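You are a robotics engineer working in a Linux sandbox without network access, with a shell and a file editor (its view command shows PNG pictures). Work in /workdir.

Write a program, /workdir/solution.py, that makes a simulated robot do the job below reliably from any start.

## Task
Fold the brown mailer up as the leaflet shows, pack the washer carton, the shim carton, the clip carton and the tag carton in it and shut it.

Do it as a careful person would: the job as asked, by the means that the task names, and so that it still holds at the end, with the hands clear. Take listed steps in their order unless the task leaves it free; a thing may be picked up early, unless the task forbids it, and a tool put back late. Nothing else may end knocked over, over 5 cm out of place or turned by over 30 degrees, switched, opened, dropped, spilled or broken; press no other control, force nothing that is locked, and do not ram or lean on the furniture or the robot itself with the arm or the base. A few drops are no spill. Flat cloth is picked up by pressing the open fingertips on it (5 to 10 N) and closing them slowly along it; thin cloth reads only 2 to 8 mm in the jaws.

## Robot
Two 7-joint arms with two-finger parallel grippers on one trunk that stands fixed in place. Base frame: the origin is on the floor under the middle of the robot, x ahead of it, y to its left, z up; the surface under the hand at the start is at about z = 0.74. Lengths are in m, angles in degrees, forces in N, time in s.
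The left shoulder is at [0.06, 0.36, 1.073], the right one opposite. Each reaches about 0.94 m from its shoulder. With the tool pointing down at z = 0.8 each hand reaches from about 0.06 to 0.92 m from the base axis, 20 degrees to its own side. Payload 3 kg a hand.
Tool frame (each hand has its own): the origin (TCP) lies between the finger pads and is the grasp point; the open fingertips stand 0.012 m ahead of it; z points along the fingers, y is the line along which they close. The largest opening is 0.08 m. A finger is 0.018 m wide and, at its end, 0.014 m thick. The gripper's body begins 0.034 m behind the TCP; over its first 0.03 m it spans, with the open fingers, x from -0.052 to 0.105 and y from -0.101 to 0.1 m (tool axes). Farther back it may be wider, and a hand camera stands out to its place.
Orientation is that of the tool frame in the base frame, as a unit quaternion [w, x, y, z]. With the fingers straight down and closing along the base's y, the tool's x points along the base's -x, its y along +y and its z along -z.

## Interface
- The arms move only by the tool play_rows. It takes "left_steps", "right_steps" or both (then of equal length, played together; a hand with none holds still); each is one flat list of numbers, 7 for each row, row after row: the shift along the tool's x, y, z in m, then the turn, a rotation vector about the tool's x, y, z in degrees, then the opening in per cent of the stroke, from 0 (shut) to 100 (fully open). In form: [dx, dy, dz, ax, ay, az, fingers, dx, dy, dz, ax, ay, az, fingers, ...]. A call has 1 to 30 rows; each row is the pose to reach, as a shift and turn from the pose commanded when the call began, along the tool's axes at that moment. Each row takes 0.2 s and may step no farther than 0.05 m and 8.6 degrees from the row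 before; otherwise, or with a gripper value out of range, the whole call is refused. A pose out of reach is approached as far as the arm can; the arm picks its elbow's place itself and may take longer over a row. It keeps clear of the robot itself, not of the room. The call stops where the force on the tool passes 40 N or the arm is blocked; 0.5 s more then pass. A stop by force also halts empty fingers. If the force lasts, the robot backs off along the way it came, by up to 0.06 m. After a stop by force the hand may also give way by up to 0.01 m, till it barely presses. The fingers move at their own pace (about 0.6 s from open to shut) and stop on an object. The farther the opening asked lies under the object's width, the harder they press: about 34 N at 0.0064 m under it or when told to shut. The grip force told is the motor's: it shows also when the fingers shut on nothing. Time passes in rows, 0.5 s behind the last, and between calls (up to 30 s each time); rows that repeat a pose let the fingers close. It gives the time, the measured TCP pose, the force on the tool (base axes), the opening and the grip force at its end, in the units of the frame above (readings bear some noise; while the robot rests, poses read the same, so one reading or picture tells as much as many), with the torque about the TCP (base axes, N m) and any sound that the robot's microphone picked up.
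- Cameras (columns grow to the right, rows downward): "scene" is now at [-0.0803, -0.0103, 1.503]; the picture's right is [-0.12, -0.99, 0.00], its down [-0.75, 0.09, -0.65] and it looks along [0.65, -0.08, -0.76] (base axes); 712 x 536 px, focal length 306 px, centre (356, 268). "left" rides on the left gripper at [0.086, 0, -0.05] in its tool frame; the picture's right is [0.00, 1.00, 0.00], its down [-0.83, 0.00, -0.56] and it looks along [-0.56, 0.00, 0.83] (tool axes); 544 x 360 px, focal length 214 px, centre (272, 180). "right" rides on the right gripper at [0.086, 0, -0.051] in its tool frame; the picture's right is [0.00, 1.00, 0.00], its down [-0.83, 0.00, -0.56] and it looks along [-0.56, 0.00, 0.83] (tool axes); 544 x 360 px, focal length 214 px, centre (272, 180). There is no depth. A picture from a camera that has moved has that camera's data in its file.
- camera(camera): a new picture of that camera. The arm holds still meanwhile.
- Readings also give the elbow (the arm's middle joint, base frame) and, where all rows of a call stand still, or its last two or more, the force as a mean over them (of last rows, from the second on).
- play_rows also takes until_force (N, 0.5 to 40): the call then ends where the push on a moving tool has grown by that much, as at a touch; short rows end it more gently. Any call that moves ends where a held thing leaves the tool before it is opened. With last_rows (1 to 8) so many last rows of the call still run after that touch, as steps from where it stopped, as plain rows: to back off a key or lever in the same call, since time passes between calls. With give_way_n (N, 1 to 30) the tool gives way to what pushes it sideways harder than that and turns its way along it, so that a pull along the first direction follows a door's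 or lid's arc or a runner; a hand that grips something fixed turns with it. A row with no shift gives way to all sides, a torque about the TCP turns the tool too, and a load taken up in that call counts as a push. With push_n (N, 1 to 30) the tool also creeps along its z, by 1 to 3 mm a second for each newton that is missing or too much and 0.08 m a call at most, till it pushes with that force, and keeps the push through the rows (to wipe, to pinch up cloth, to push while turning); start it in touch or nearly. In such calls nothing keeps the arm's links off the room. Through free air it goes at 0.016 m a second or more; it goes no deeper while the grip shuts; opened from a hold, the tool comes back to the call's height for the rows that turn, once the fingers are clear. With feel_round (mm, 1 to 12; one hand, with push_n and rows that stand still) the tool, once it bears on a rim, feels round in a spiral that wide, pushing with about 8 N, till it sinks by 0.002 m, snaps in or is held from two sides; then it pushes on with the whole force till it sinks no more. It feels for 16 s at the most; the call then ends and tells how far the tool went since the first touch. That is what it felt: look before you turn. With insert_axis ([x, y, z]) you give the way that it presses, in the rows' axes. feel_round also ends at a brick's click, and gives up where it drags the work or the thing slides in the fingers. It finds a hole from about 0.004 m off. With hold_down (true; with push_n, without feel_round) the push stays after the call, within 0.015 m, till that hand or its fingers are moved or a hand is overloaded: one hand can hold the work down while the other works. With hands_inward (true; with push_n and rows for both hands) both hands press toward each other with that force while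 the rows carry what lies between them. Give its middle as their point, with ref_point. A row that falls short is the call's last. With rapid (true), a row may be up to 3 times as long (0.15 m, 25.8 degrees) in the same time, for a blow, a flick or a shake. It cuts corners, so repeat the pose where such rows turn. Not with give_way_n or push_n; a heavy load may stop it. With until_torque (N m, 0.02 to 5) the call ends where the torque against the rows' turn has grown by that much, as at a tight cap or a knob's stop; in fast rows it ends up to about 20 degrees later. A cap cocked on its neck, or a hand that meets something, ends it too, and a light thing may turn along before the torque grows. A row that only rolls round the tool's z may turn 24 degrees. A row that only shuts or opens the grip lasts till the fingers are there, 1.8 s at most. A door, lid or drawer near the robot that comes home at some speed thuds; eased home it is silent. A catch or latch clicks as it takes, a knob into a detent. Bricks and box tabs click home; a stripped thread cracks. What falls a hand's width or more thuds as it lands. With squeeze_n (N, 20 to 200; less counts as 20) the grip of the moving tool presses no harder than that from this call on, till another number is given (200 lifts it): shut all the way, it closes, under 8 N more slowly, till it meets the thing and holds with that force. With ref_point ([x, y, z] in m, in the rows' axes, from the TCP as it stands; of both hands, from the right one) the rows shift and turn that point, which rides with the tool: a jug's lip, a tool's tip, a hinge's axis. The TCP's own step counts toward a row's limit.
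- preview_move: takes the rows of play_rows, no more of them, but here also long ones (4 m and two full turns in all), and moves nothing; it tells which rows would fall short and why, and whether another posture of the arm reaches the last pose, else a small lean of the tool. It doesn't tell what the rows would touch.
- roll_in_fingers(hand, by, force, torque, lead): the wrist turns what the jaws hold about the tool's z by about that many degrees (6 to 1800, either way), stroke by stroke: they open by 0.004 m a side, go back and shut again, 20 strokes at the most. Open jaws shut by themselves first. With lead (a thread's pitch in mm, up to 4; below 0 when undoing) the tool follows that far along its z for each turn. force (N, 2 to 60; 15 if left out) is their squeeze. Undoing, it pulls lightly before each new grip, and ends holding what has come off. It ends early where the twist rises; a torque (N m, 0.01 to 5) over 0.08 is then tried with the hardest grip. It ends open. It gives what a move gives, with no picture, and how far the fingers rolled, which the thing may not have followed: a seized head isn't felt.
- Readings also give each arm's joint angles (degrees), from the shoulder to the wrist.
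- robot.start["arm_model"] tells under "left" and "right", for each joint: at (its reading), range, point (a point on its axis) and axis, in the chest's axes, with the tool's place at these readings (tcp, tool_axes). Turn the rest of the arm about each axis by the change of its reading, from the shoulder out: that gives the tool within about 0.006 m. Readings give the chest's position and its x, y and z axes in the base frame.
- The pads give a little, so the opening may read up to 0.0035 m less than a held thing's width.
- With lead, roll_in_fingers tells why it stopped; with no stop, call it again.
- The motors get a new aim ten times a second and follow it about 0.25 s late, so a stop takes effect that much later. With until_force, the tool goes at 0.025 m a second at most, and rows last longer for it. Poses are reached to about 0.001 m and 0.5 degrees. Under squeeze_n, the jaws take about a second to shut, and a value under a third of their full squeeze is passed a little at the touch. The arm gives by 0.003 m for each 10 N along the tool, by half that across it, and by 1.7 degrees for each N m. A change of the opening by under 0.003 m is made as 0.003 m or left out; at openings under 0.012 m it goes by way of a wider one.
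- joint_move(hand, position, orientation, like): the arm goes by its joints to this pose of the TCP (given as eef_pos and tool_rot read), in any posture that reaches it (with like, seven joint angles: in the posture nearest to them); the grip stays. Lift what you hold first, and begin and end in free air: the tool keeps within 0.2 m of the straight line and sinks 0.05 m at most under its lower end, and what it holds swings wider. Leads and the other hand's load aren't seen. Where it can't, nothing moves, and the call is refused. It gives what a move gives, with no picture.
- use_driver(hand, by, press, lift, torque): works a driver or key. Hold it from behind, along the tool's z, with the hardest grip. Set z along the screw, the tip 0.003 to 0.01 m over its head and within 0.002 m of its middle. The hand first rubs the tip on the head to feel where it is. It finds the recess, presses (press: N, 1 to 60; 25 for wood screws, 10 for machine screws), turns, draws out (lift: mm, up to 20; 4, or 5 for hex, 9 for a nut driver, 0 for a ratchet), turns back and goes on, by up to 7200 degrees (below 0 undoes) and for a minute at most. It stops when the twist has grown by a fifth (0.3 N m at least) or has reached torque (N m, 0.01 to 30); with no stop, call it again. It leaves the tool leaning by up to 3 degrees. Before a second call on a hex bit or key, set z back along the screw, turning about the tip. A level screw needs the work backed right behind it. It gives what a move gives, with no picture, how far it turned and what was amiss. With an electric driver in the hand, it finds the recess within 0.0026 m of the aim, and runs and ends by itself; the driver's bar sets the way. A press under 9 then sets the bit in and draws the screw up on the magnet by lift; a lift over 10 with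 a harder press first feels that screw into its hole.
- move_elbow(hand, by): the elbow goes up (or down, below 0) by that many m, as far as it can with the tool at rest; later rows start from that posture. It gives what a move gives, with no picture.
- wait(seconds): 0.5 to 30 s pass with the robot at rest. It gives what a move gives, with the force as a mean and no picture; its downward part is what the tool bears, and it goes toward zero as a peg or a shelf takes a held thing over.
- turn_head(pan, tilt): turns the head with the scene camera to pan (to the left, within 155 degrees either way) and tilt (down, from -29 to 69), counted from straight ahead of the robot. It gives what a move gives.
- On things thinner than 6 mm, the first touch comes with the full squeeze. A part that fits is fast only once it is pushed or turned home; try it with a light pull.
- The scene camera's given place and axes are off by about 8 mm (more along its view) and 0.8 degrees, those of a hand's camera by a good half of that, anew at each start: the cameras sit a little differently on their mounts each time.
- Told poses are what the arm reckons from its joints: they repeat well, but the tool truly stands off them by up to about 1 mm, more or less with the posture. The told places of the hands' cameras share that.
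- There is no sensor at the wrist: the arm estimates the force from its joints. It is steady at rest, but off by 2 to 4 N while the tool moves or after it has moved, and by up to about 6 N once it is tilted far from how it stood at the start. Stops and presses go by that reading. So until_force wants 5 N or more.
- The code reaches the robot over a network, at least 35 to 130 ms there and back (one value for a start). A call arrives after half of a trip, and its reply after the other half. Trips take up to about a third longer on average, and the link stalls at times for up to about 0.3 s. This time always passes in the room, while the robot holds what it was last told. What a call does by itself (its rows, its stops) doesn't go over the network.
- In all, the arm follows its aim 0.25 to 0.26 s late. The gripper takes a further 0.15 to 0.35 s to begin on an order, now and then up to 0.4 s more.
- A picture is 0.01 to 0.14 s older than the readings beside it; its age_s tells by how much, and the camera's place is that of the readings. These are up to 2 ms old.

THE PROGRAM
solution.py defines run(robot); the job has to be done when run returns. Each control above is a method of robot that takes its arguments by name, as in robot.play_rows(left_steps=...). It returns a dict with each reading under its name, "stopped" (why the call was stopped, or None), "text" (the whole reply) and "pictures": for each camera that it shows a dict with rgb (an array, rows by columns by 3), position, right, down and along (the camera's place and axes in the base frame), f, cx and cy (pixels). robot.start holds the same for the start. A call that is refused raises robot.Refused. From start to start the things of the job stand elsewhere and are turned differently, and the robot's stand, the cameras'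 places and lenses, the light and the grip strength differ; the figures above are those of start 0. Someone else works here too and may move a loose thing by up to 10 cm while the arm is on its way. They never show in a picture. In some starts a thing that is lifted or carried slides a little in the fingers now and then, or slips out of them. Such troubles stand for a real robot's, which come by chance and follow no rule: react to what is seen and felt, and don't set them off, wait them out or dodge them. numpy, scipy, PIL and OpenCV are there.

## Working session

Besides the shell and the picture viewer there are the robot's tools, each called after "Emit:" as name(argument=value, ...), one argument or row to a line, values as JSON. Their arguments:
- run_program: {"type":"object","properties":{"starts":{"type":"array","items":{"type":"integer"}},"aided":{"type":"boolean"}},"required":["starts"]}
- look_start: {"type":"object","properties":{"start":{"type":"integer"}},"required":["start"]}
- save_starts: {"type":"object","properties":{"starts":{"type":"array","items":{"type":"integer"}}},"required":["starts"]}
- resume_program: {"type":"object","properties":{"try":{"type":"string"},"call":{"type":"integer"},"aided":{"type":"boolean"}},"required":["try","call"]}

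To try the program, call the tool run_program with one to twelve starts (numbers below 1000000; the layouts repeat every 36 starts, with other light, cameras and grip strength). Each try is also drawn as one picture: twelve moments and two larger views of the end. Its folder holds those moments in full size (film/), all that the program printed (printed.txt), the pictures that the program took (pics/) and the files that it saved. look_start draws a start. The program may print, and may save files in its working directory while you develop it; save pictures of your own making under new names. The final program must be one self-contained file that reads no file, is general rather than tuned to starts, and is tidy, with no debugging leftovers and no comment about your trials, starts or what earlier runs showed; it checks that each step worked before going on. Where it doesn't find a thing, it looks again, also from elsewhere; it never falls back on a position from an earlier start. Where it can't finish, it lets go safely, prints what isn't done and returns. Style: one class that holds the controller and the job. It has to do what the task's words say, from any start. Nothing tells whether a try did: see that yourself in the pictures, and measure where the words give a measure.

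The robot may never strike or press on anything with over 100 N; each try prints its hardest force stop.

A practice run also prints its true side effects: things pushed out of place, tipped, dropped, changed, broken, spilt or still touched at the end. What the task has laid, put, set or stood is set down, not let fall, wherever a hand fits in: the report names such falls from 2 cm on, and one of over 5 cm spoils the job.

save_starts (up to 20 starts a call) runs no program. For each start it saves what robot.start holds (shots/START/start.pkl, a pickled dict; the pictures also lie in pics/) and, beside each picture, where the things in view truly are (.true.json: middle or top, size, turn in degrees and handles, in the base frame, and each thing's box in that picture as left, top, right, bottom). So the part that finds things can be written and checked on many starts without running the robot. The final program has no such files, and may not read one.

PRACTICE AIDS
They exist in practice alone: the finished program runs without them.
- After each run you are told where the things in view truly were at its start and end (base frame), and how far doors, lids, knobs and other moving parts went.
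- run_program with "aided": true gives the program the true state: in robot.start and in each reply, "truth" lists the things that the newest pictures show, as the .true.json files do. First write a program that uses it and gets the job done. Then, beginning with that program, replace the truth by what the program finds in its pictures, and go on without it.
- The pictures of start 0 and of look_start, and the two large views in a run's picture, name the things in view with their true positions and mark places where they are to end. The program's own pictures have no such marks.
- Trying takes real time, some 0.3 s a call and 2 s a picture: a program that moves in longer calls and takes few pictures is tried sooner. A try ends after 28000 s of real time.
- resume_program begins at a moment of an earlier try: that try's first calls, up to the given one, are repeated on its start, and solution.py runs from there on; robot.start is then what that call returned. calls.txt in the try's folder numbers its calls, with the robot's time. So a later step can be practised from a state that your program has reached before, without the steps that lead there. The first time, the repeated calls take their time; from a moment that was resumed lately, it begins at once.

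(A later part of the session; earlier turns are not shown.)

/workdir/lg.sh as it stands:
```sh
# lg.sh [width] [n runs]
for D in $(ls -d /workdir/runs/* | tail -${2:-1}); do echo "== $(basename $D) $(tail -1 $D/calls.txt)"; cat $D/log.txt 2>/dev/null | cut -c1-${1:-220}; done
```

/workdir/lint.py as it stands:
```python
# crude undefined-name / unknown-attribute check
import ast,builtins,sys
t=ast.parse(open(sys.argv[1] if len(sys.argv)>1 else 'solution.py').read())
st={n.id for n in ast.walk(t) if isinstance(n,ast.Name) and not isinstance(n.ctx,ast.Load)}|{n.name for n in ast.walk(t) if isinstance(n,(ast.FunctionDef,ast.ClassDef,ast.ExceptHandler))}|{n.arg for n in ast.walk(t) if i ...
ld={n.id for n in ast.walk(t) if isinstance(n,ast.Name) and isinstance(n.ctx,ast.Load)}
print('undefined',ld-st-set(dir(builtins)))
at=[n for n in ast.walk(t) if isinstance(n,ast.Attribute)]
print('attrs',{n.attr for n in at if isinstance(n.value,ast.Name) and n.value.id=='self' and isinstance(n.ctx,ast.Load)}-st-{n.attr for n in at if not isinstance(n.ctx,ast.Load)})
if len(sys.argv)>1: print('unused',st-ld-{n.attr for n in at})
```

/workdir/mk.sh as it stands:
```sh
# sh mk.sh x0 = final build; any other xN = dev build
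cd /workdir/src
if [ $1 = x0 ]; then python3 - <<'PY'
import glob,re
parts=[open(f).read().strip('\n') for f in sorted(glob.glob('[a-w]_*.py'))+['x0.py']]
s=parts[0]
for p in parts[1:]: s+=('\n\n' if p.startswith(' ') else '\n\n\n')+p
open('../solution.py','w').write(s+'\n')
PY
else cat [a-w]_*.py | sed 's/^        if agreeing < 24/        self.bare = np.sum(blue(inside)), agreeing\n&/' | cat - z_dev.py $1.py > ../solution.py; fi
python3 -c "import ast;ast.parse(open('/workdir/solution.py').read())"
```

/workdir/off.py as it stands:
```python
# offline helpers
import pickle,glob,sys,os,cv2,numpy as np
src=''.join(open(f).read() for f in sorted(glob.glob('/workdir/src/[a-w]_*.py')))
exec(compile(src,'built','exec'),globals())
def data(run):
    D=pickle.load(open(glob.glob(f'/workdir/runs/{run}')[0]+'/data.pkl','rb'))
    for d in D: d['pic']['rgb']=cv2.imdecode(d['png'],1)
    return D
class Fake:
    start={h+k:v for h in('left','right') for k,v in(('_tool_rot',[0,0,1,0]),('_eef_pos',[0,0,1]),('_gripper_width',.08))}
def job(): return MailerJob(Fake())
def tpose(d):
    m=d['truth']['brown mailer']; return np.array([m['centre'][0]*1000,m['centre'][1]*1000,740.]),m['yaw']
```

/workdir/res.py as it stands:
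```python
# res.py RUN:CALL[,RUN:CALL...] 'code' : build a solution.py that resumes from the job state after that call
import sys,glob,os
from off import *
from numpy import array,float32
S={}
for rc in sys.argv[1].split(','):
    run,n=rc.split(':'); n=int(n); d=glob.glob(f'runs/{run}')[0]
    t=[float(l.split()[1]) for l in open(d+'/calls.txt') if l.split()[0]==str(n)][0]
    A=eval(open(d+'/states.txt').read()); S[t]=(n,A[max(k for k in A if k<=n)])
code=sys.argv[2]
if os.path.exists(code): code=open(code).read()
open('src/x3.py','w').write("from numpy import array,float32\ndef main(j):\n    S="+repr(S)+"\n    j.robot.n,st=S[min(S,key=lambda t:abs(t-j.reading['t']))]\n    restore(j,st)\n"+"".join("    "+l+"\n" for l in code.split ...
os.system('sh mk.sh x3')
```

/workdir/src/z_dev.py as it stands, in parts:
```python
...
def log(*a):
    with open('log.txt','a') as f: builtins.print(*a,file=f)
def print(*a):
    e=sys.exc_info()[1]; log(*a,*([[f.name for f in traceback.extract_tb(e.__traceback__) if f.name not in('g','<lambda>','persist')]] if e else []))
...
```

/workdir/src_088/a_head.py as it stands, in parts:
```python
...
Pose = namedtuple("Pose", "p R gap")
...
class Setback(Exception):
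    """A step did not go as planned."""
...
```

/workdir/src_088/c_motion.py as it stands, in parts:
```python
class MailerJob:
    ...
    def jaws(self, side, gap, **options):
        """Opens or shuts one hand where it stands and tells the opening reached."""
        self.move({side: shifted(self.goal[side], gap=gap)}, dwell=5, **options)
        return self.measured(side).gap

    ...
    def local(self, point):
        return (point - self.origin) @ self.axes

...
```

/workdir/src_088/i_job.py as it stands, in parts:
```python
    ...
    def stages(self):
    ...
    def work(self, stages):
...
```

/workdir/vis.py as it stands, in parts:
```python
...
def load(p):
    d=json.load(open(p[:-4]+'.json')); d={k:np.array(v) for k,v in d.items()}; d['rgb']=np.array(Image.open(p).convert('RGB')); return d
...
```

```bash
cd /workdir; python3 - <<'E'
import glob,re
n=0;odd=[];slips=[]
for r in sorted(glob.glob('/workdir/runs/0[6789]*')):
    try: L=open(r+'/log.txt').read().split('\n')
    except Exception: continue
    held=False
    for i,l in enumerate(L):
        if 'held thing' in l and 'carry' in l: held=True
        m=re.match(r"\d+ #(\d+) (stow|park)\['(\w+)'(?:, (-?\d+), (-?\d+))?\]->None c\[(.*?)\] (\S+) t(\d+)",l)
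        if m:
            c=eval('['+m.group(6)+']'); n+=1
            if held: slips.append((r[14:],m.group(1),m.group(2),c,m.group(7),m.group(8)))
            elif m.group(2)=='stow' and abs(c[0])<100 and abs(c[1])<65 and (abs(float(m.group(7)))>8 or c[2]>13): odd.append((r[14:],m.group(1),c,m.group(7),m.group(8)))
            held=False
print(n); print(*slips,sep='\n'); print('odd',*odd,sep='\n')
E
```

```text
428
('074_start52', '256', 'stow', [258, -7, 9], '-3', '0')
('074_start57', '33', 'park', [-345, -89, 9], '42', '0')
('074_start57', '276', 'stow', [201, -3, 9], '0', '0')
('074_start57', '347', 'stow', [264, 143, 9], '-0', '0')
('076_start108', '94', 'park', [-271, 84, 9], '64', '0')
('081_start120', '340', 'stow', [273, 285, 9], '-67', '0')
('081_start120', '361', 'stow', [272, 290, 9], '-67', '0')
('082_start129', '357', 'stow', [159, 0, 9], '2', '0')
('082_start134', '34', 'park', [-117, 256, 9], '88', '0')
('082_start136', '77', 'park', [304, 9, 9], '59', '0')
('082_start136', '291', 'stow', [-272, 177, 9], '2', '0')
('088_start139', '253', 'stow', [-177, 7, 9], '-0', '0')
('088_start139', '287', 'stow', [-175, -8, 9], '3', '0')
('088_start143', '289', 'stow', [-309, 214, 9], '-84', '0')
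('088_start143', '329', 'stow', [271, -2, 9], '-2', '0')
('088_start145', '360', 'stow', [-255, 296, 9], '-10', '0')
('088_start146', '320', 'stow', [332, 170, 9], '83', '0')
('088_start146', '340', 'stow', [178, -3, 9], '0', '0')
('091_start155', '419', 'stow', [-217, 5, 9], '1', '0')
odd
```

```bash
cd /workdir; grep STAGE runs/088_start137/log.txt | sed -n 7,9p; cat > r5.txt <<'E'
j.k=8; mv=j.move; drops=[0.35,0.62,0.8,0.5]; done=set()
def move(ways,*a,**k):
    if k.get('carrying') and k.get('twist')==7 and sys._getframe(2).f_code.co_name=='stow' and j.k not in done:
        done.add(j.k); (h,way),=ways.items(); s=drops[j.k-8]
        p=way[-2].p+s*(way[-1].p-way[-2].p)
        mv({h:way[:-1]+[Pose(p,way[-1].R,0)]},*a,**k); log('inject drop at',np.round(j.local(p)))
        j.jaws(h,44); raise Setback('injected slip')
    return mv(ways,*a,**k)
j.move=move
j.work(j.stages()[8:])
E
n=$(grep "STAGE 7" runs/088_start137/log.txt | sed 's/.*#//'); echo $n; python3 res.py 088_start137:$n r5.txt
```

```text
STAGE 6 True #219
STAGE 7 True #231
STAGE 8 True #249
231
```

Emit:
resume_program(
  try="088_start137",
  call=231,
  aided=true,
)

```text
start 137: the program ran to its end; ended at 1044 s after 322 calls; force stops 0; side effects: none; picture: runs/093_start137/film.png
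truly, at the start (base frame, m): brown mailer middle [0.493, -0.096, 0.741], turned -89.0 degrees; washer carton middle [0.396, 0.183, 0.749], turned -150.0 degrees; brown mailer inside top [0.497, -0.096, 0.743], turned -89.0 degrees; shim carton middle [0.454, 0.273, 0.749], turned -65.0 degrees; clip carton middle [0.659, -0.284, 0.749], turned -18.0 degrees; tag carton middle [0.672, -0.363, 0.749], turned 54.0 degrees; brown mailer right outer wall middle [0.496, -0.226, 0.741], turned to -0.0 degrees (shut 90.0, open 0.0); brown mailer right wall top middle [0.497, -0.261, 0.741], turned to 0.0 degrees (shut 90.0, open 0.0); brown mailer right front ear middle [0.407, -0.219, 0.741], turned to -0.0 degrees (shut 90.0, open 0.0); brown mailer right inner wall middle [0.498, -0.295, 0.741], turned to 0.0 degrees (shut 90.0, open 0.0); brown mailer right back ear middle [0.585, -0.215, 0.741], turned to 0.0 degrees (shut 90.0, open 0.0); brown mailer front wall middle [0.403, -0.098, 0.741], turned to 0.0 degrees (shut 90.0, open 0.0); brown mailer left inner wall middle [0.489, 0.103, 0.741], turned to 0.0 degrees (shut 90.0, open 0.0); brown mailer left wall top middle [0.49, 0.069, 0.741], turned to 0.0 degrees (shut 90.0, open 0.0); brown mailer back wall middle [0.584, -0.094, 0.741], turned to -0.0 degrees (shut 90.0, open 0.0); brown mailer left outer wall middle [0.49, 0.034, 0.741], turned to -0.0 degrees (shut 90.0, open 0.0)
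truly, at the end (base frame, m): knurled nut middle [0.488, -0.465, 0.749], turned -90.0 degrees; thick washer middle [0.488, -0.535, 0.744], turned -90.0 degrees; brown mailer right wall top middle [0.443, -0.147, 0.805], turned to 88.4 degrees (shut 90.0, open 0.0); clamp strap middle [0.563, -0.5, 0.746], turned -90.0 degrees; brown mailer right outer wall middle [0.442, -0.15, 0.773], turned to 89.6 degrees (shut 90.0, open 0.0); brown mailer right inner wall middle [0.443, -0.143, 0.774], turned to 90.9 degrees (shut 90.0, open 0.0); brown mailer right lid wing middle [0.445, -0.134, 0.78], turned to 100.3 degrees (shut 90.0, open 0.0); heel block middle [0.648, -0.47, 0.75], turned -90.0 degrees; tee bolt middle [0.648, -0.535, 0.776], turned -90.0 degrees; brown mailer lid middle [0.449, -0.052, 0.803], turned to 91.5 degrees (shut 90.0, open 0.0); die holder middle [0.443, -0.71, 0.749], turned -90.0 degrees; brown mailer left wall top middle [0.451, 0.044, 0.805], turned to 87.9 degrees (shut 90.0, open 0.0); brown mailer tuck flap middle [0.391, -0.049, 0.774], turned to 88.0 degrees (shut 90.0, open 0.0); brown mailer front wall middle [0.388, -0.049, 0.773], turned to 89.8 degrees (shut 90.0, open 0.0)
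truly, parts that move: brown mailer right outer wall turns from 90 (shut) to 0 (open) degrees: -0 at the start, -0.1 to 90.4 on the way, 89.6 at the end; brown mailer right wall top turns from 90 (shut) to 0 (open) degrees: 0 at the start, 0 to 99.2 on the way, 88.4 at the end; brown mailer right front ear turns from 90 (shut) to 0 (open) degrees: -0 at the start, -0 to 151.3 on the way, 89.5 at the end; brown mailer right inner wall turns from 90 (shut) to 0 (open) degrees: 0 at the start, 0 to 115.7 on the way, 90.9 at the end; brown mailer right back ear turns from 90 (shut) to 0 (open) degrees: 0 at the start, -67.6 to 154.6 on the way, 89.5 at the end; brown mailer front wall turns from 90 (shut) to 0 (open) degrees: 0 at the start, 0 to 125 on the way, 89.8 at the end; brown mailer left inner wall turns from 90 (shut) to 0 (open) degrees: 0 at the start, 0 to 112.8 on the way, 91.4 at the end; brown mailer left wall top turns from 90 (shut) to 0 (open) degrees: 0 at the start, 0 to 99.4 on the way, 87.9 at the end
```

```bash
cd /workdir; sh lg.sh 170 1 | grep -v -E "^     #|locate [0-9]"
```

```text
== 093_start137 553 1043.7 s joint_move
   spot washer 1.00 traced [-1.3  0.4] 0
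inject drop at [-116.   -0.   99.]
   note #243 carry: {'stopped in row 6 (left hand)': "the force on the tool changed by as much as was asked; the commanded pose now lies on the row's line, as far along a
Setback: injected slip ['packing', 'stow', 'carry', 'move']
   match 0.92
483 #256 recover[]->None | m[0, -2, 1] 0 t0 lbe=90 liw=91 low=90 lwt=88 rbe=90 riw=90 row=90 rwt=90
   spot washer 0.96 traced [2.6 1.9] 0
520 #277 stow['washer', -35, 8]->None c[-36, 18, 12] -1 t0 | m[-1, -3, 1] -0 t0 bw=89 fw=90 lbe=90 lfe=90 liw=91 low=90 lwt=88 l=-16
STAGE 8 True #277
   spot shim 0.86 traced [2.8 0.5] 1
inject drop at [-82. -18.  99.]
Setback: injected slip ['packing', 'stow', 'carry', 'move']
   match 0.92
567 #303 recover[]->None | m[0, -2, 1] 0 t0 lbe=90 liw=91 low=90 lwt=88 rbe=90 riw=90 row=90 rwt=90
   spot shim 0.89 traced [3.1 1.9] -1
603 #323 stow['shim', -35, -26]->None c[-35, -23, 12] 1 t0 | m[-1, -4, 1] 0 t0 bw=89 fw=90 lbe=90 liw=91 low=90 lwt=88 l=-16
STAGE 9 True #323
   spot clip 1.00 traced [-0.2 -0.1] 0
inject drop at [59.  5. 99.]
Setback: injected slip ['packing', 'stow', 'carry', 'move']
   match 0.92
655 #351 recover[]->None | m[0, -2, 1] 1 t0 lbe=90 liw=91 low=90 lwt=88 rbe=90 riw=90 row=90 rwt=90
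   spot clip 1.00 traced [0.3 0.7] 0
678 #365 park['clip']->None c[257, 146, 9] -89 t0 | m[0, -2, 1] 1 t0 bw=89 l=-16 rbe=90 riw=90 row=90 rwt=90
   spot clip 0.90 traced [-0.7 -0.1] 0
716 #384 stow['clip', 35, 8]->None c[32, 20, 12] -1 t0 | m[-1, -2, 1] 0 t0 l=-16 rbe=90 riw=90 row=90 rwt=90
STAGE 10 True #384
   spot tag 1.00 traced [ 0.4 -2.4] -1
inject drop at [ 97. -15.  99.]
Setback: injected slip ['packing', 'stow', 'carry', 'move']
   match 0.92
761 #410 recover[]->None | m[-1, -3, 1] 1 t0 lbe=90 liw=91 low=90 lwt=88 rbe=90 riw=90 row=90 rwt=90
   spot tag 1.00 traced [ 1.1 -2.3] 0
796 #430 stow['tag', 35, -26]->None c[32, -23, 12] -1 t0 | m[-2, -2, 1] 0 t0 l=-16 rbe=90 rfe=90 riw=90 row=90 rwt=90
STAGE 11 True #430
   read lid=-17/-16
   read tuck=0/0
836 #448 fold_tuck[1]->None | m[1, -3, 2] -0 t0 bw=89 fw=90 lbe=90 lfe=90 liw=92 low=90 lwt=89 l=-18
   read lid=-17/-18
   read tuck=66/65
STAGE 12 True #459
   read lid=-17/-18
   read wing+=-3/-1
889 #474 fold_wing[1]->None | m[1, -4, 2] -1 t0 bw=90 fw=90 lbe=90 lfe=90 liw=93 low=90 lwt=88 rlw=101 rwt=90
   read lid=-18/-19
   read wing+=96/101
   read wing-=0/0
938 #496 fold_wing[-1]->None | m[0, -1, 2] 0 t0 bw=90 fw=90 llw=100 lwt=88 l=-20 rbe=90 riw=91 rlw=101 row=90 rwt=90
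   read lid=-18/-20
   read wing+=96/101
   read wing-=93/100
STAGE 13 True #508
   read lid=-18/-20
974 #520 clamp[-1]->None | m[0, -2, 1] 1 t0 bw=90 fw=90 liw=91 llw=100 low=90 lwt=88 l=-20 rlw=101 rwt=88 tf=64
990 #526 stand_lid[1]->None | m[0, -2, 1] 1 t0 bw=91 fw=90 liw=91 llw=100 low=90 lwt=88 l=5 riw=91 rlw=100 tf=64
   read lid=8/5
   note #533 shut_lid: {'stopped in row 4 (right hand)': 'the held thing left the tool'}
1021 #540 shut_lid[1]->None | m[0, 4, 1] 0 t0 bw=90 fw=90 liw=91 llw=100 low=90 lwt=88 l=92 rlw=100 rwt=88 tf=88
   read lid=86/92
   read lid=90/92
STAGE 14 True #549
The mailer is packed and shut.
```

```bash
cd /workdir; sed -i 's/j.jaws(h,44)/j.jaws(h,70)/' r5.txt; python3 res.py 088_start137:231 r5.txt
```

```text
(no output)
```

Emit:
resume_program(
  try="088_start137",
  call=231,
  aided=true,
)

```text
start 137: the program ran to its end; ended at 614 s after 128 calls; force stops 0; side effects: washer carton was let fall 4 cm into its place; picture: runs/094_start137/film.png
truly, at the start (base frame, m): brown mailer middle [0.493, -0.096, 0.741], turned -89.0 degrees; washer carton middle [0.396, 0.183, 0.749], turned -150.0 degrees; brown mailer inside top [0.497, -0.096, 0.743], turned -89.0 degrees; shim carton middle [0.454, 0.273, 0.749], turned -65.0 degrees; clip carton middle [0.659, -0.284, 0.749], turned -18.0 degrees; tag carton middle [0.672, -0.363, 0.749], turned 54.0 degrees; brown mailer right outer wall middle [0.496, -0.226, 0.741], turned to -0.0 degrees (shut 90.0, open 0.0); brown mailer right wall top middle [0.497, -0.261, 0.741], turned to 0.0 degrees (shut 90.0, open 0.0); brown mailer right front ear middle [0.407, -0.219, 0.741], turned to -0.0 degrees (shut 90.0, open 0.0); brown mailer right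 inner wall middle [0.498, -0.295, 0.741], turned to 0.0 degrees (shut 90.0, open 0.0); brown mailer right back ear middle [0.585, -0.215, 0.741], turned to 0.0 degrees (shut 90.0, open 0.0); brown mailer front wall middle [0.403, -0.098, 0.741], turned to 0.0 degrees (shut 90.0, open 0.0); brown mailer left inner wall middle [0.489, 0.103, 0.741], turned to 0.0 degrees (shut 90.0, open 0.0); brown mailer left wall top middle [0.49, 0.069, 0.741], turned to 0.0 degrees (shut 90.0, open 0.0); brown mailer back wall middle [0.584, -0.094, 0.741], turned to -0.0 degrees (shut 90.0, open 0.0); brown mailer left outer wall middle [0.49, 0.034, 0.741], turned to -0.0 degrees (shut 90.0, open 0.0)
truly, at the end (base frame, m): brown mailer middle [0.444, -0.049, 0.741], turned -90.0 degrees; washer carton middle [0.459, 0.072, 0.771], turned -91.0 degrees; brown mailer inside top [0.448, -0.049, 0.743], turned -90.0 degrees; shim carton middle [0.451, 0.282, 0.749], turned -1.0 degrees; clip carton middle [0.659, -0.284, 0.749], turned -18.0 degrees; tag carton middle [0.672, -0.363, 0.749], turned 54.0 degrees; knurled nut middle [0.488, -0.465, 0.749], turned -90.0 degrees; brown mailer right lid wing middle [0.521, -0.159, 0.86], turned to 0.1 degrees (shut 90.0, open 0.0); thick washer middle [0.488, -0.535, 0.744], turned -90.0 degrees; brown mailer right wall top middle [0.444, -0.144, 0.805], turned to 89.8 degrees (shut 90.0, open 0.0); clamp strap middle [0.563, -0.5, 0.746], turned -90.0 degrees; brown mailer right outer wall middle [0.444, -0.148, 0.773], turned to 89.6 degrees (shut 90.0, open 0.0); brown mailer right inner wall middle [0.444, -0.141, 0.774], turned to 89.5 degrees (shut 90.0, open 0.0); brown mailer right back ear middle [0.477, -0.144, 0.772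], turned to 89.5 degrees (shut 90.0, open 0.0); brown mailer tuck flap middle [0.545, -0.048, 0.941], turned to 0.0 degrees (shut 90.0, open 0.0); heel block middle [0.648, -0.47, 0.75], turned -90.0 degrees
truly, parts that move: brown mailer right outer wall turns from 90 (shut) to 0 (open) degrees: -0 at the start, -0 to 89.6 on the way, 89.6 at the end; brown mailer right wall top turns from 90 (shut) to 0 (open) degrees: 0 at the start, 0 to 89.8 on the way, 89.8 at the end; brown mailer right front ear turns from 90 (shut) to 0 (open) degrees: -0 at the start, -0 to 89.5 on the way, 89.5 at the end; brown mailer right inner wall turns from 90 (shut) to 0 (open) degrees: 0 at the start, 0 to 89.5 on the way, 89.5 at the end; brown mailer right back ear turns from 90 (shut) to 0 (open) degrees: 0 at the start, 0 to 89.5 on the way, 89.5 at the end; brown mailer front wall turns from 90 (shut) to 0 (open) degrees: 0 at the start, 0 to 89.9 on the way, 89.9 at the end; brown mailer left inner wall turns from 90 (shut) to 0 (open) degrees: 0 at the start, 0 to 91.1 on the way, 91.1 at the end; brown mailer left wall top turns from 90 (shut) to 0 (open) degrees: 0 at the start, 0 to 88.3 on the way, 88.3 at the end
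```

```bash
cd /workdir; sh lg.sh 150 1 | grep -v -E "^     #|locate [0-9]"
```

```text
== 094_start137 359 614.4 s joint_move
   spot washer 1.00 traced [-1.4  0.2] -1
inject drop at [-116.   -0.   99.]
   spot washer 0.69 [18.  -1.7] -87
   spot washer 0.66 [17.8 -1.9] -88
   spot washer 0.55 [18.9 15.6] -76
   spot washer 0.82 [ 13.9 -16.3] 44
482 #259 stow['washer', -35, 8]->None c[-121, 12, 31] -1 t90 | m[0, -3, 1] -0 t0 liw=91 low=90 lwt=88 l=-16 rwt=90
Setback: the box is in the arm's way ['packing', 'stow', 'pick_up', 'make_room']
   match 0.90
491 #268 recover[]->None | m[-1, -2, 1] 1 t0 lbe=90 liw=91 low=90 lwt=88 rbe=90 riw=90 row=90 rwt=90
Setback: the box is in the arm's way ['packing', 'stow', 'pick_up', 'make_room']
   match 0.89
510 #282 recover[]->None | m[-1, -2, 1] 0 t0 lbe=90 liw=91 low=90 lwt=88 rbe=90 riw=90 row=90 rwt=90
Setback: the box is in the arm's way ['packing', 'stow', 'pick_up', 'make_room']
   match 0.89
528 #296 recover[]->None | m[-1, -2, 1] 0 t0 lbe=90 liw=91 low=90 lwt=88 rbe=90 riw=90 row=90 rwt=90
Setback: the box is in the arm's way ['packing', 'stow', 'pick_up', 'make_room']
   match 0.88
547 #310 recover[]->None | m[-1, -2, 1] 0 t0 lbe=90 liw=91 low=90 lwt=88 rbe=90 riw=90 row=90 rwt=90
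Setback: the box is in the arm's way ['packing', 'stow', 'pick_up', 'make_room']
   match 0.89
566 #324 recover[]->None | m[-1, -2, 1] 0 t0 lbe=90 liw=91 low=90 lwt=88 rbe=90 riw=90 row=90 rwt=90
Setback: the box is in the arm's way ['packing', 'stow', 'pick_up', 'make_room']
   match 0.89
584 #338 recover[]->None | m[-1, -2, 1] 0 t0 lbe=90 liw=91 low=90 lwt=88 rbe=90 riw=90 row=90 rwt=90
Setback: the box is in the arm's way ['packing', 'stow', 'pick_up', 'make_room']
   match 0.89
603 #352 recover[]->None | m[-1, -2, 1] 0 t0 lbe=90 liw=91 low=90 lwt=88 rbe=90 riw=90 row=90 rwt=90
Setback: the box is in the arm's way ['packing', 'stow', 'pick_up', 'make_room']
STAGE 8 False #355
Not done: packing the washer carton; packing the shim carton; packing the clip carton; packing the tag carton; folding the tuck flap; folding the lid'
```

```bash
cd /workdir; python3 - <<'E'
import glob,re,pickle
import numpy as np
for r in sorted(glob.glob('/workdir/runs/0[789]*')):
    try: L=open(r+'/log.txt').read().split('\n')
    except Exception: continue
    T={int(l.split()[0]):float(l.split()[1]) for l in open(r+'/calls.txt') if l.split() and l.split()[0].isdigit()}
    D=None
    for i,l in enumerate(L):
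        m=re.match(r"\s+note #(\d+) carry: .*row (\d+).*held thing",l)
        if m:
            n=int(m.group(1))
            if D is None:
                try: D=pickle.load(open(r+'/data.pkl','rb'))
                except Exception as e: D=[]
            nx=next(x for x in L[i:] if re.match(r"\d+ #\d+ (stow|park)",x)); name=re.search(r"\['(\w+)",nx).group(1)
            b=[d for d in D if d['n']<n]; a=[d for d in D if d['n']>n]
            p0=np.array(b[-1]['truth'][name+' carton']['centre'][:2])*1000
            c=eval(re.search(r"c(\[.*?\])",nx).group(1))
            o,y=b[-1]['origin'],np.radians(b[-1]['yaw']); R=np.array([[np.cos(y),-np.sin(y)],[np.sin(y),np.cos(y)]])
            print(r[14:],n,'row',m.group(2),'dt %.1f'%(T[n]-T[n-1]),nx.split()[2][:4],'from',np.round((p0-o[:2])@R).tolist(),'to',c[:2], 'moved %.0f'%np.linalg.norm((p0-o[:2])@R-c[:2]))
E
```

```text
074_start52 246 row 21 dt 4.8 stow from [329.0, -28.0] to [258, -7] moved 74
074_start57 28 row 6 dt 1.6 park from [-337.0, -92.0] to [-345, -89] moved 9
074_start57 266 row 24 dt 5.4 stow from [334.0, -42.0] to [201, -3] moved 139
074_start57 336 row 23 dt 5.2 stow from [264.0, 272.0] to [264, 143] moved 129
076_start108 45 row 5 dt 1.5 park from [-270.0, 82.0] to [-271, 84] moved 3
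081_start120 328 row 6 dt 1.5 stow from [273.0, 282.0] to [273, 285] moved 3
081_start120 349 row 5 dt 1.5 stow from [273.0, 285.0] to [272, 290] moved 5
082_start129 346 row 3 dt 1.4 stow from [259.0, 272.0] to [159, 0] moved 290
082_start134 28 row 5 dt 1.5 park from [-116.0, 257.0] to [-117, 256] moved 1
082_start136 71 row 5 dt 1.4 park from [304.0, 8.0] to [304, 9] moved 1
082_start136 279 row 17 dt 4.0 stow from [-242.0, 258.0] to [-272, 177] moved 87
088_start139 242 row 26 dt 5.5 stow from [-343.0, 59.0] to [-177, 7] moved 174
088_start139 276 row 9 dt 2.5 stow from [-225.0, 16.0] to [-175, -8] moved 55
088_start143 277 row 5 dt 1.3 stow from [-308.0, 215.0] to [-309, 214] moved 1
088_start143 318 row 21 dt 4.6 stow from [340.0, -17.0] to [271, -2] moved 70
088_start145 348 row 13 dt 1.8 stow from [-197.0, 294.0] to [-255, 296] moved 58
088_start146 308 row 5 dt 1.9 stow from [331.0, 172.0] to [332, 170] moved 2
088_start146 329 row 29 dt 6.2 stow from [332.0, 170.0] to [178, -3] moved 232
091_start155 408 row 24 dt 5.2 stow from [-332.0, -15.0] to [-217, 5] moved 117
```

```bash
cd /workdir; sed -i 's/drops=\[0.35,0.62,0.8,0.5\]/drops=[0.85,1.0,0.75,0.95]/' r5.txt; python3 res.py 088_start137:231 r5.txt
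```

```text
(no output)
```

Emit:
resume_program(
  try="088_start137",
  call=231,
  aided=true,
)

```text
start 137: the program ran to its end; ended at 1223 s after 402 calls; force stops 0; side effects: pk washers was dropped, not set down; pk shims was dropped, not set down; pk tags was dropped, not set down; washer carton was let fall 6 cm into its place; shim carton was let fall 7 cm into its place; clip carton was let fall 5 cm into its place; picture: runs/095_start137/film.png
truly, at the start (base frame, m): brown mailer middle [0.493, -0.096, 0.741], turned -89.0 degrees; washer carton middle [0.396, 0.183, 0.749], turned -150.0 degrees; brown mailer inside top [0.497, -0.096, 0.743], turned -89.0 degrees; shim carton middle [0.454, 0.273, 0.749], turned -65.0 degrees; clip carton middle [0.659, -0.284, 0.749], turned -18.0 degrees; tag carton middle [0.672, -0.363, 0.749], turned 54.0 degrees; brown mailer right outer wall middle [0.496, -0.226, 0.741], turned to -0.0 degrees (shut 90.0, open 0.0); brown mailer right wall top middle [0.497, -0.261, 0.741], turned to 0.0 degrees (shut 90.0, open 0.0); brown mailer right front ear middle [0.407, -0.219, 0.741], turned to -0.0 degrees (shut 90.0, open 0.0); brown mailer right inner wall middle [0.498, -0.295, 0.741], turned to 0.0 degrees (shut 90.0, open 0.0); brown mailer right back ear middle [0.585, -0.215, 0.741], turned to 0.0 degrees (shut 90.0, open 0.0); brown mailer front wall middle [0.403, -0.098, 0.741], turned to 0.0 degrees (shut 90.0, open 0.0); brown mailer left inner wall middle [0.489, 0.103, 0.741], turned to 0.0 degrees (shut 90.0, open 0.0); brown mailer left wall top middle [0.49, 0.069, 0.741], turned to 0.0 degrees (shut 90.0, open 0.0); brown mailer back wall middle [0.584, -0.094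, 0.741], turned to -0.0 degrees (shut 90.0, open 0.0); brown mailer left outer wall middle [0.49, 0.034, 0.741], turned to -0.0 degrees (shut 90.0, open 0.0)
truly, at the end (base frame, m): tag carton middle [0.416, -0.105, 0.752], turned 80.0 degrees; knurled nut middle [0.488, -0.465, 0.749], turned -90.0 degrees; thick washer middle [0.488, -0.535, 0.744], turned -90.0 degrees; brown mailer right wall top middle [0.444, -0.148, 0.805], turned to 88.6 degrees (shut 90.0, open 0.0); clamp strap middle [0.563, -0.5, 0.746], turned -90.0 degrees; brown mailer right lid wing middle [0.444, -0.14, 0.786], turned to 89.0 degrees (shut 90.0, open 0.0); brown mailer right outer wall middle [0.444, -0.151, 0.773], turned to 89.6 degrees (shut 90.0, open 0.0); heel block middle [0.648, -0.47, 0.75], turned -90.0 degrees; tee bolt middle [0.648, -0.535, 0.776], turned -90.0 degrees; brown mailer lid middle [0.449, -0.053, 0.809], turned to 85.8 degrees (shut 90.0, open 0.0); die holder middle [0.443, -0.71, 0.749], turned -90.0 degrees; brown mailer tuck flap middle [0.392, -0.051, 0.785], turned to 93.2 degrees (shut 90.0, open 0.0); brown mailer left wall top middle [0.451, 0.042, 0.805], turned to 87.4 degrees (shut 90.0, open 0.0); brown mailer front wall middle [0.388, -0.051, 0.773], turned to 89.3 degrees (shut 90.0, open 0.0)
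truly, parts that move: brown mailer right outer wall turns from 90 (shut) to 0 (open) degrees: -0 at the start, -0 to 90 on the way, 89.6 at the end; brown mailer right wall top turns from 90 (shut) to 0 (open) degrees: 0 at the start, 0 to 90 on the way, 88.6 at the end; brown mailer right front ear turns from 90 (shut) to 0 (open) degrees: -0 at the start, -0 to 89.5 on the way, 89.5 at the end; brown mailer right inner wall turns from 90 (shut) to 0 (open) degrees: 0 at the start, 0 to 90.5 on the way, 90.5 at the end; brown mailer right back ear turns from 90 (shut) to 0 (open) degrees: 0 at the start, 0 to 89.6 on the way, 89.5 at the end; brown mailer front wall turns from 90 (shut) to 0 (open) degrees: 0 at the start, 0 to 89.9 on the way, 89.3 at the end; brown mailer left inner wall turns from 90 (shut) to 0 (open) degrees: 0 at the start, 0 to 92.5 on the way, 92 at the end; brown mailer left wall top turns from 90 (shut) to 0 (open) degrees: 0 at the start, 0 to 88.9 on the way, 87.4 at the end
```

```bash
cd /workdir; sh lg.sh 150 1 | grep -v -E "^     #|locate [0-9]|read (lid|wing|tuck)"
```

```text
== 095_start137 633 1223.4 s joint_move
   spot washer 1.00 traced [-1.4  0.4] -1
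inject drop at [-53.   6.  99.]
471 #249 stow['washer', -35, 8]->None c[-57, 19, 12] 1 t0 | m[-2, -3, 1] -0 t0 bw=89 fw=90 lbe=90 liw=91 low=90 lwt=88 l=-16
STAGE 8 True #249
   spot shim 0.87 traced [2.5 1.1] 0
inject drop at [-34. -26.  99.]
505 #267 stow['shim', -35, -26]->None c[-35, -24, 12] -0 t0 | m[-1, -3, 1] -0 t0 bw=89 fw=90 lbe=90 liw=91 low=90 lwt=88 l=-16
STAGE 9 True #267
   spot clip 1.00 traced [0.2 0.2] 0
inject drop at [65.  5. 99.]
541 #287 stow['clip', 35, 8]->None c[63, 14, 34] -0 t55 | m[-2, -2, 1] -0 t0 l=-16 rfe=90 riw=90 row=90 rwt=90
STAGE 10 True #287
   spot tag 1.00 traced [ 0.5 -2.7] 0
inject drop at [ 40. -25.  99.]
572 #305 stow['tag', 35, -26]->None c[54, -24, 12] -4 t0 | m[-2, -2, 1] -0 t0 l=-16 rfe=90 riw=90 row=90 rwt=90
STAGE 11 True #305
612 #323 fold_tuck[1]->None | m[1, -3, 2] 0 t0 bw=89 fw=90 lbe=90 liw=92 low=90 lwt=89 l=-17 riw=90
STAGE 12 True #334
665 #349 fold_wing[1]->None | m[2, -4, 2] -0 t0 bw=90 fw=90 lbe=90 lfe=90 liw=92 low=90 lwt=88 rlw=100 rwt=90
714 #371 fold_wing[-1]->None | m[0, -1, 2] -0 t0 bw=90 fw=90 llw=100 lwt=88 l=-19 rbe=90 riw=90 rlw=99 row=90 rwt=90
STAGE 13 True #383
751 #395 clamp[-1]->None | m[0, -2, 1] 1 t0 bw=90 fw=90 liw=92 llw=100 low=90 lwt=88 l=-19 rlw=99 rwt=89 tf=65
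766 #401 stand_lid[1]->None | m[0, -2, 1] 1 t0 bw=91 fw=90 liw=92 llw=100 low=90 lwt=88 l=5 riw=90 rlw=99 tf=65
   note #408 shut_lid: {'stopped in row 5 (right hand)': 'the held thing left the tool'}
794 #412 shut_lid[1]->None | m[0, 1, 1] 1 t0 bw=89 fw=90 liw=92 llw=100 low=90 lwt=88 l=78 rlw=89 rwt=89 tf=98
822 #430 clamp[-1]->None | m[0, -2, 1] 1 t0 bw=89 fw=90 liw=92 llw=100 low=90 lwt=88 l=78 rlw=89 row=90 rwt=89 tf=99
843 #437 shut_lid[1]->None | m[0, -2, 1] 1 t0 bw=90 fw=90 liw=92 llw=100 low=90 lwt=88 l=80 rlw=89 row=90 rwt=89 tf=98
870 #455 clamp[-1]->None | m[0, -2, 1] 1 t0 bw=90 fw=90 liw=92 llw=100 low=90 lwt=88 l=80 rlw=89 row=90 rwt=89 tf=98
892 #462 shut_lid[1]->None | m[0, -2, 1] 1 t0 bw=91 fw=90 liw=92 llw=100 low=90 lwt=88 l=80 rlw=89 row=90 rwt=89 tf=98
919 #480 clamp[-1]->None | m[0, -2, 1] 1 t0 bw=91 fw=90 liw=92 llw=100 low=90 lwt=88 l=80 rlw=89 row=90 rwt=89 tf=98
940 #487 shut_lid[1]->None | m[0, -2, 1] 1 t0 bw=90 fw=90 liw=92 llw=100 low=90 lwt=88 l=81 rlw=89 row=90 rwt=89 tf=98
970 #505 clamp[-1]->None | m[0, -2, 1] 1 t0 bw=90 fw=90 liw=92 llw=100 low=90 lwt=88 l=81 rlw=89 row=90 rwt=89 tf=98
991 #512 shut_lid[1]->None | m[0, -2, 1] 1 t0 bw=90 fw=90 liw=92 llw=100 low=90 lwt=87 l=81 rlw=89 row=90 rwt=89 tf=97
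1017 #529 clamp[-1]->None | m[0, -2, 1] 1 t0 bw=90 fw=90 liw=92 llw=100 low=90 lwt=87 l=81 rlw=89 row=90 rwt=89 tf=97
1038 #536 shut_lid[1]->None | m[0, -2, 1] 1 t0 bw=90 fw=90 liw=92 llw=100 low=90 lwt=87 l=81 rlw=89 row=90 rwt=89 tf=97
1065 #553 clamp[-1]->None | m[0, -2, 1] 1 t0 bw=90 fw=90 liw=92 llw=100 low=90 lwt=87 l=81 rlw=89 row=90 rwt=89 tf=97
1086 #560 shut_lid[1]->None | m[0, -2, 1] 1 t0 bw=91 fw=90 liw=92 llw=100 low=90 lwt=87 l=82 rlw=89 row=90 rwt=89 tf=97
1115 #578 clamp[-1]->None | m[0, -1, 1] 1 t0 bw=91 fw=90 liw=92 llw=100 low=90 lwt=87 l=82 rlw=89 row=90 rwt=89 tf=97
1137 #585 shut_lid[1]->None | m[0, -1, 1] 1 t0 bw=91 fw=90 liw=92 llw=102 low=90 lwt=87 l=84 rlw=89 row=90 rwt=89 tf=95
1168 #606 clamp[-1]->None | m[0, -2, 1] 1 t0 bw=91 fw=90 liw=92 llw=102 low=90 lwt=87 l=84 rlw=89 row=90 rwt=89 tf=95
1193 #616 shut_lid[1]->None | m[0, -2, 1] 1 t0 bw=90 fw=89 liw=92 llw=100 low=90 lwt=87 l=86 rlw=89 row=90 rwt=89 tf=93
STAGE 14 False #625
Not done: shutting the lid
```

```bash
cd /workdir && ls && cd src && cat mk.sh && sh mk.sh x0; cd /workdir; wc -l solution.py; python3 src/lint.py 2>&1 | tail -20 || python3 lint.py
```

```text
cal1.py
cal2.py
cm.py
dump.py
e1.py
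e10.py
e11.py
e12.py
e13.py
e14.py
e15.py
e16.py
e17.py
e18.py
e19.py
e2.py
e20.py
e21.py
e22.py
e23.py
e24.py
e25.py
e26.py
e27.py
e28.py
e29.py
e3.py
e30.py
e31.py
e32.py
e4.py
e5.py
e6.py
e7.py
e8.py
e9.py
ed.py
ex.txt
fk1.py
kin.py
lay.png
lay.py
lg.sh
lib0.py
lint.py
lk.py
lk2.py
m1.png
m2.png
mk.sh
mont.py
off.py
ovl.py
p1.py
p2.py
p3.py
p4.py
p5.py
p6.py
p7.py
p8.py
park_sim.py
pics
r1.txt
r2.txt
r3.txt
r4.txt
r5.txt
res.py
runs
shots
shw.py
sm.py
sm.sh
solution.py
src
src_054
src_068
src_073
src_075
src_080
src_088
st1.py
st2.py
st3.py
start0
t1.py
t10.py
t11.py
t12.py
t13.py
t14.py
t15.py
t16.py
t17.py
t18.py
t19.py
t2.py
t20.py
t21.py
t22.py
t3.py
t4.py
t5.py
t6.py
t7.py
t8.py
t9.py
vis.py
1741 solution.py
python3.13: can't open file '/workdir/src/lint.py': [Errno 2] No such file or directorycat: mk.sh: No such file or directory
```

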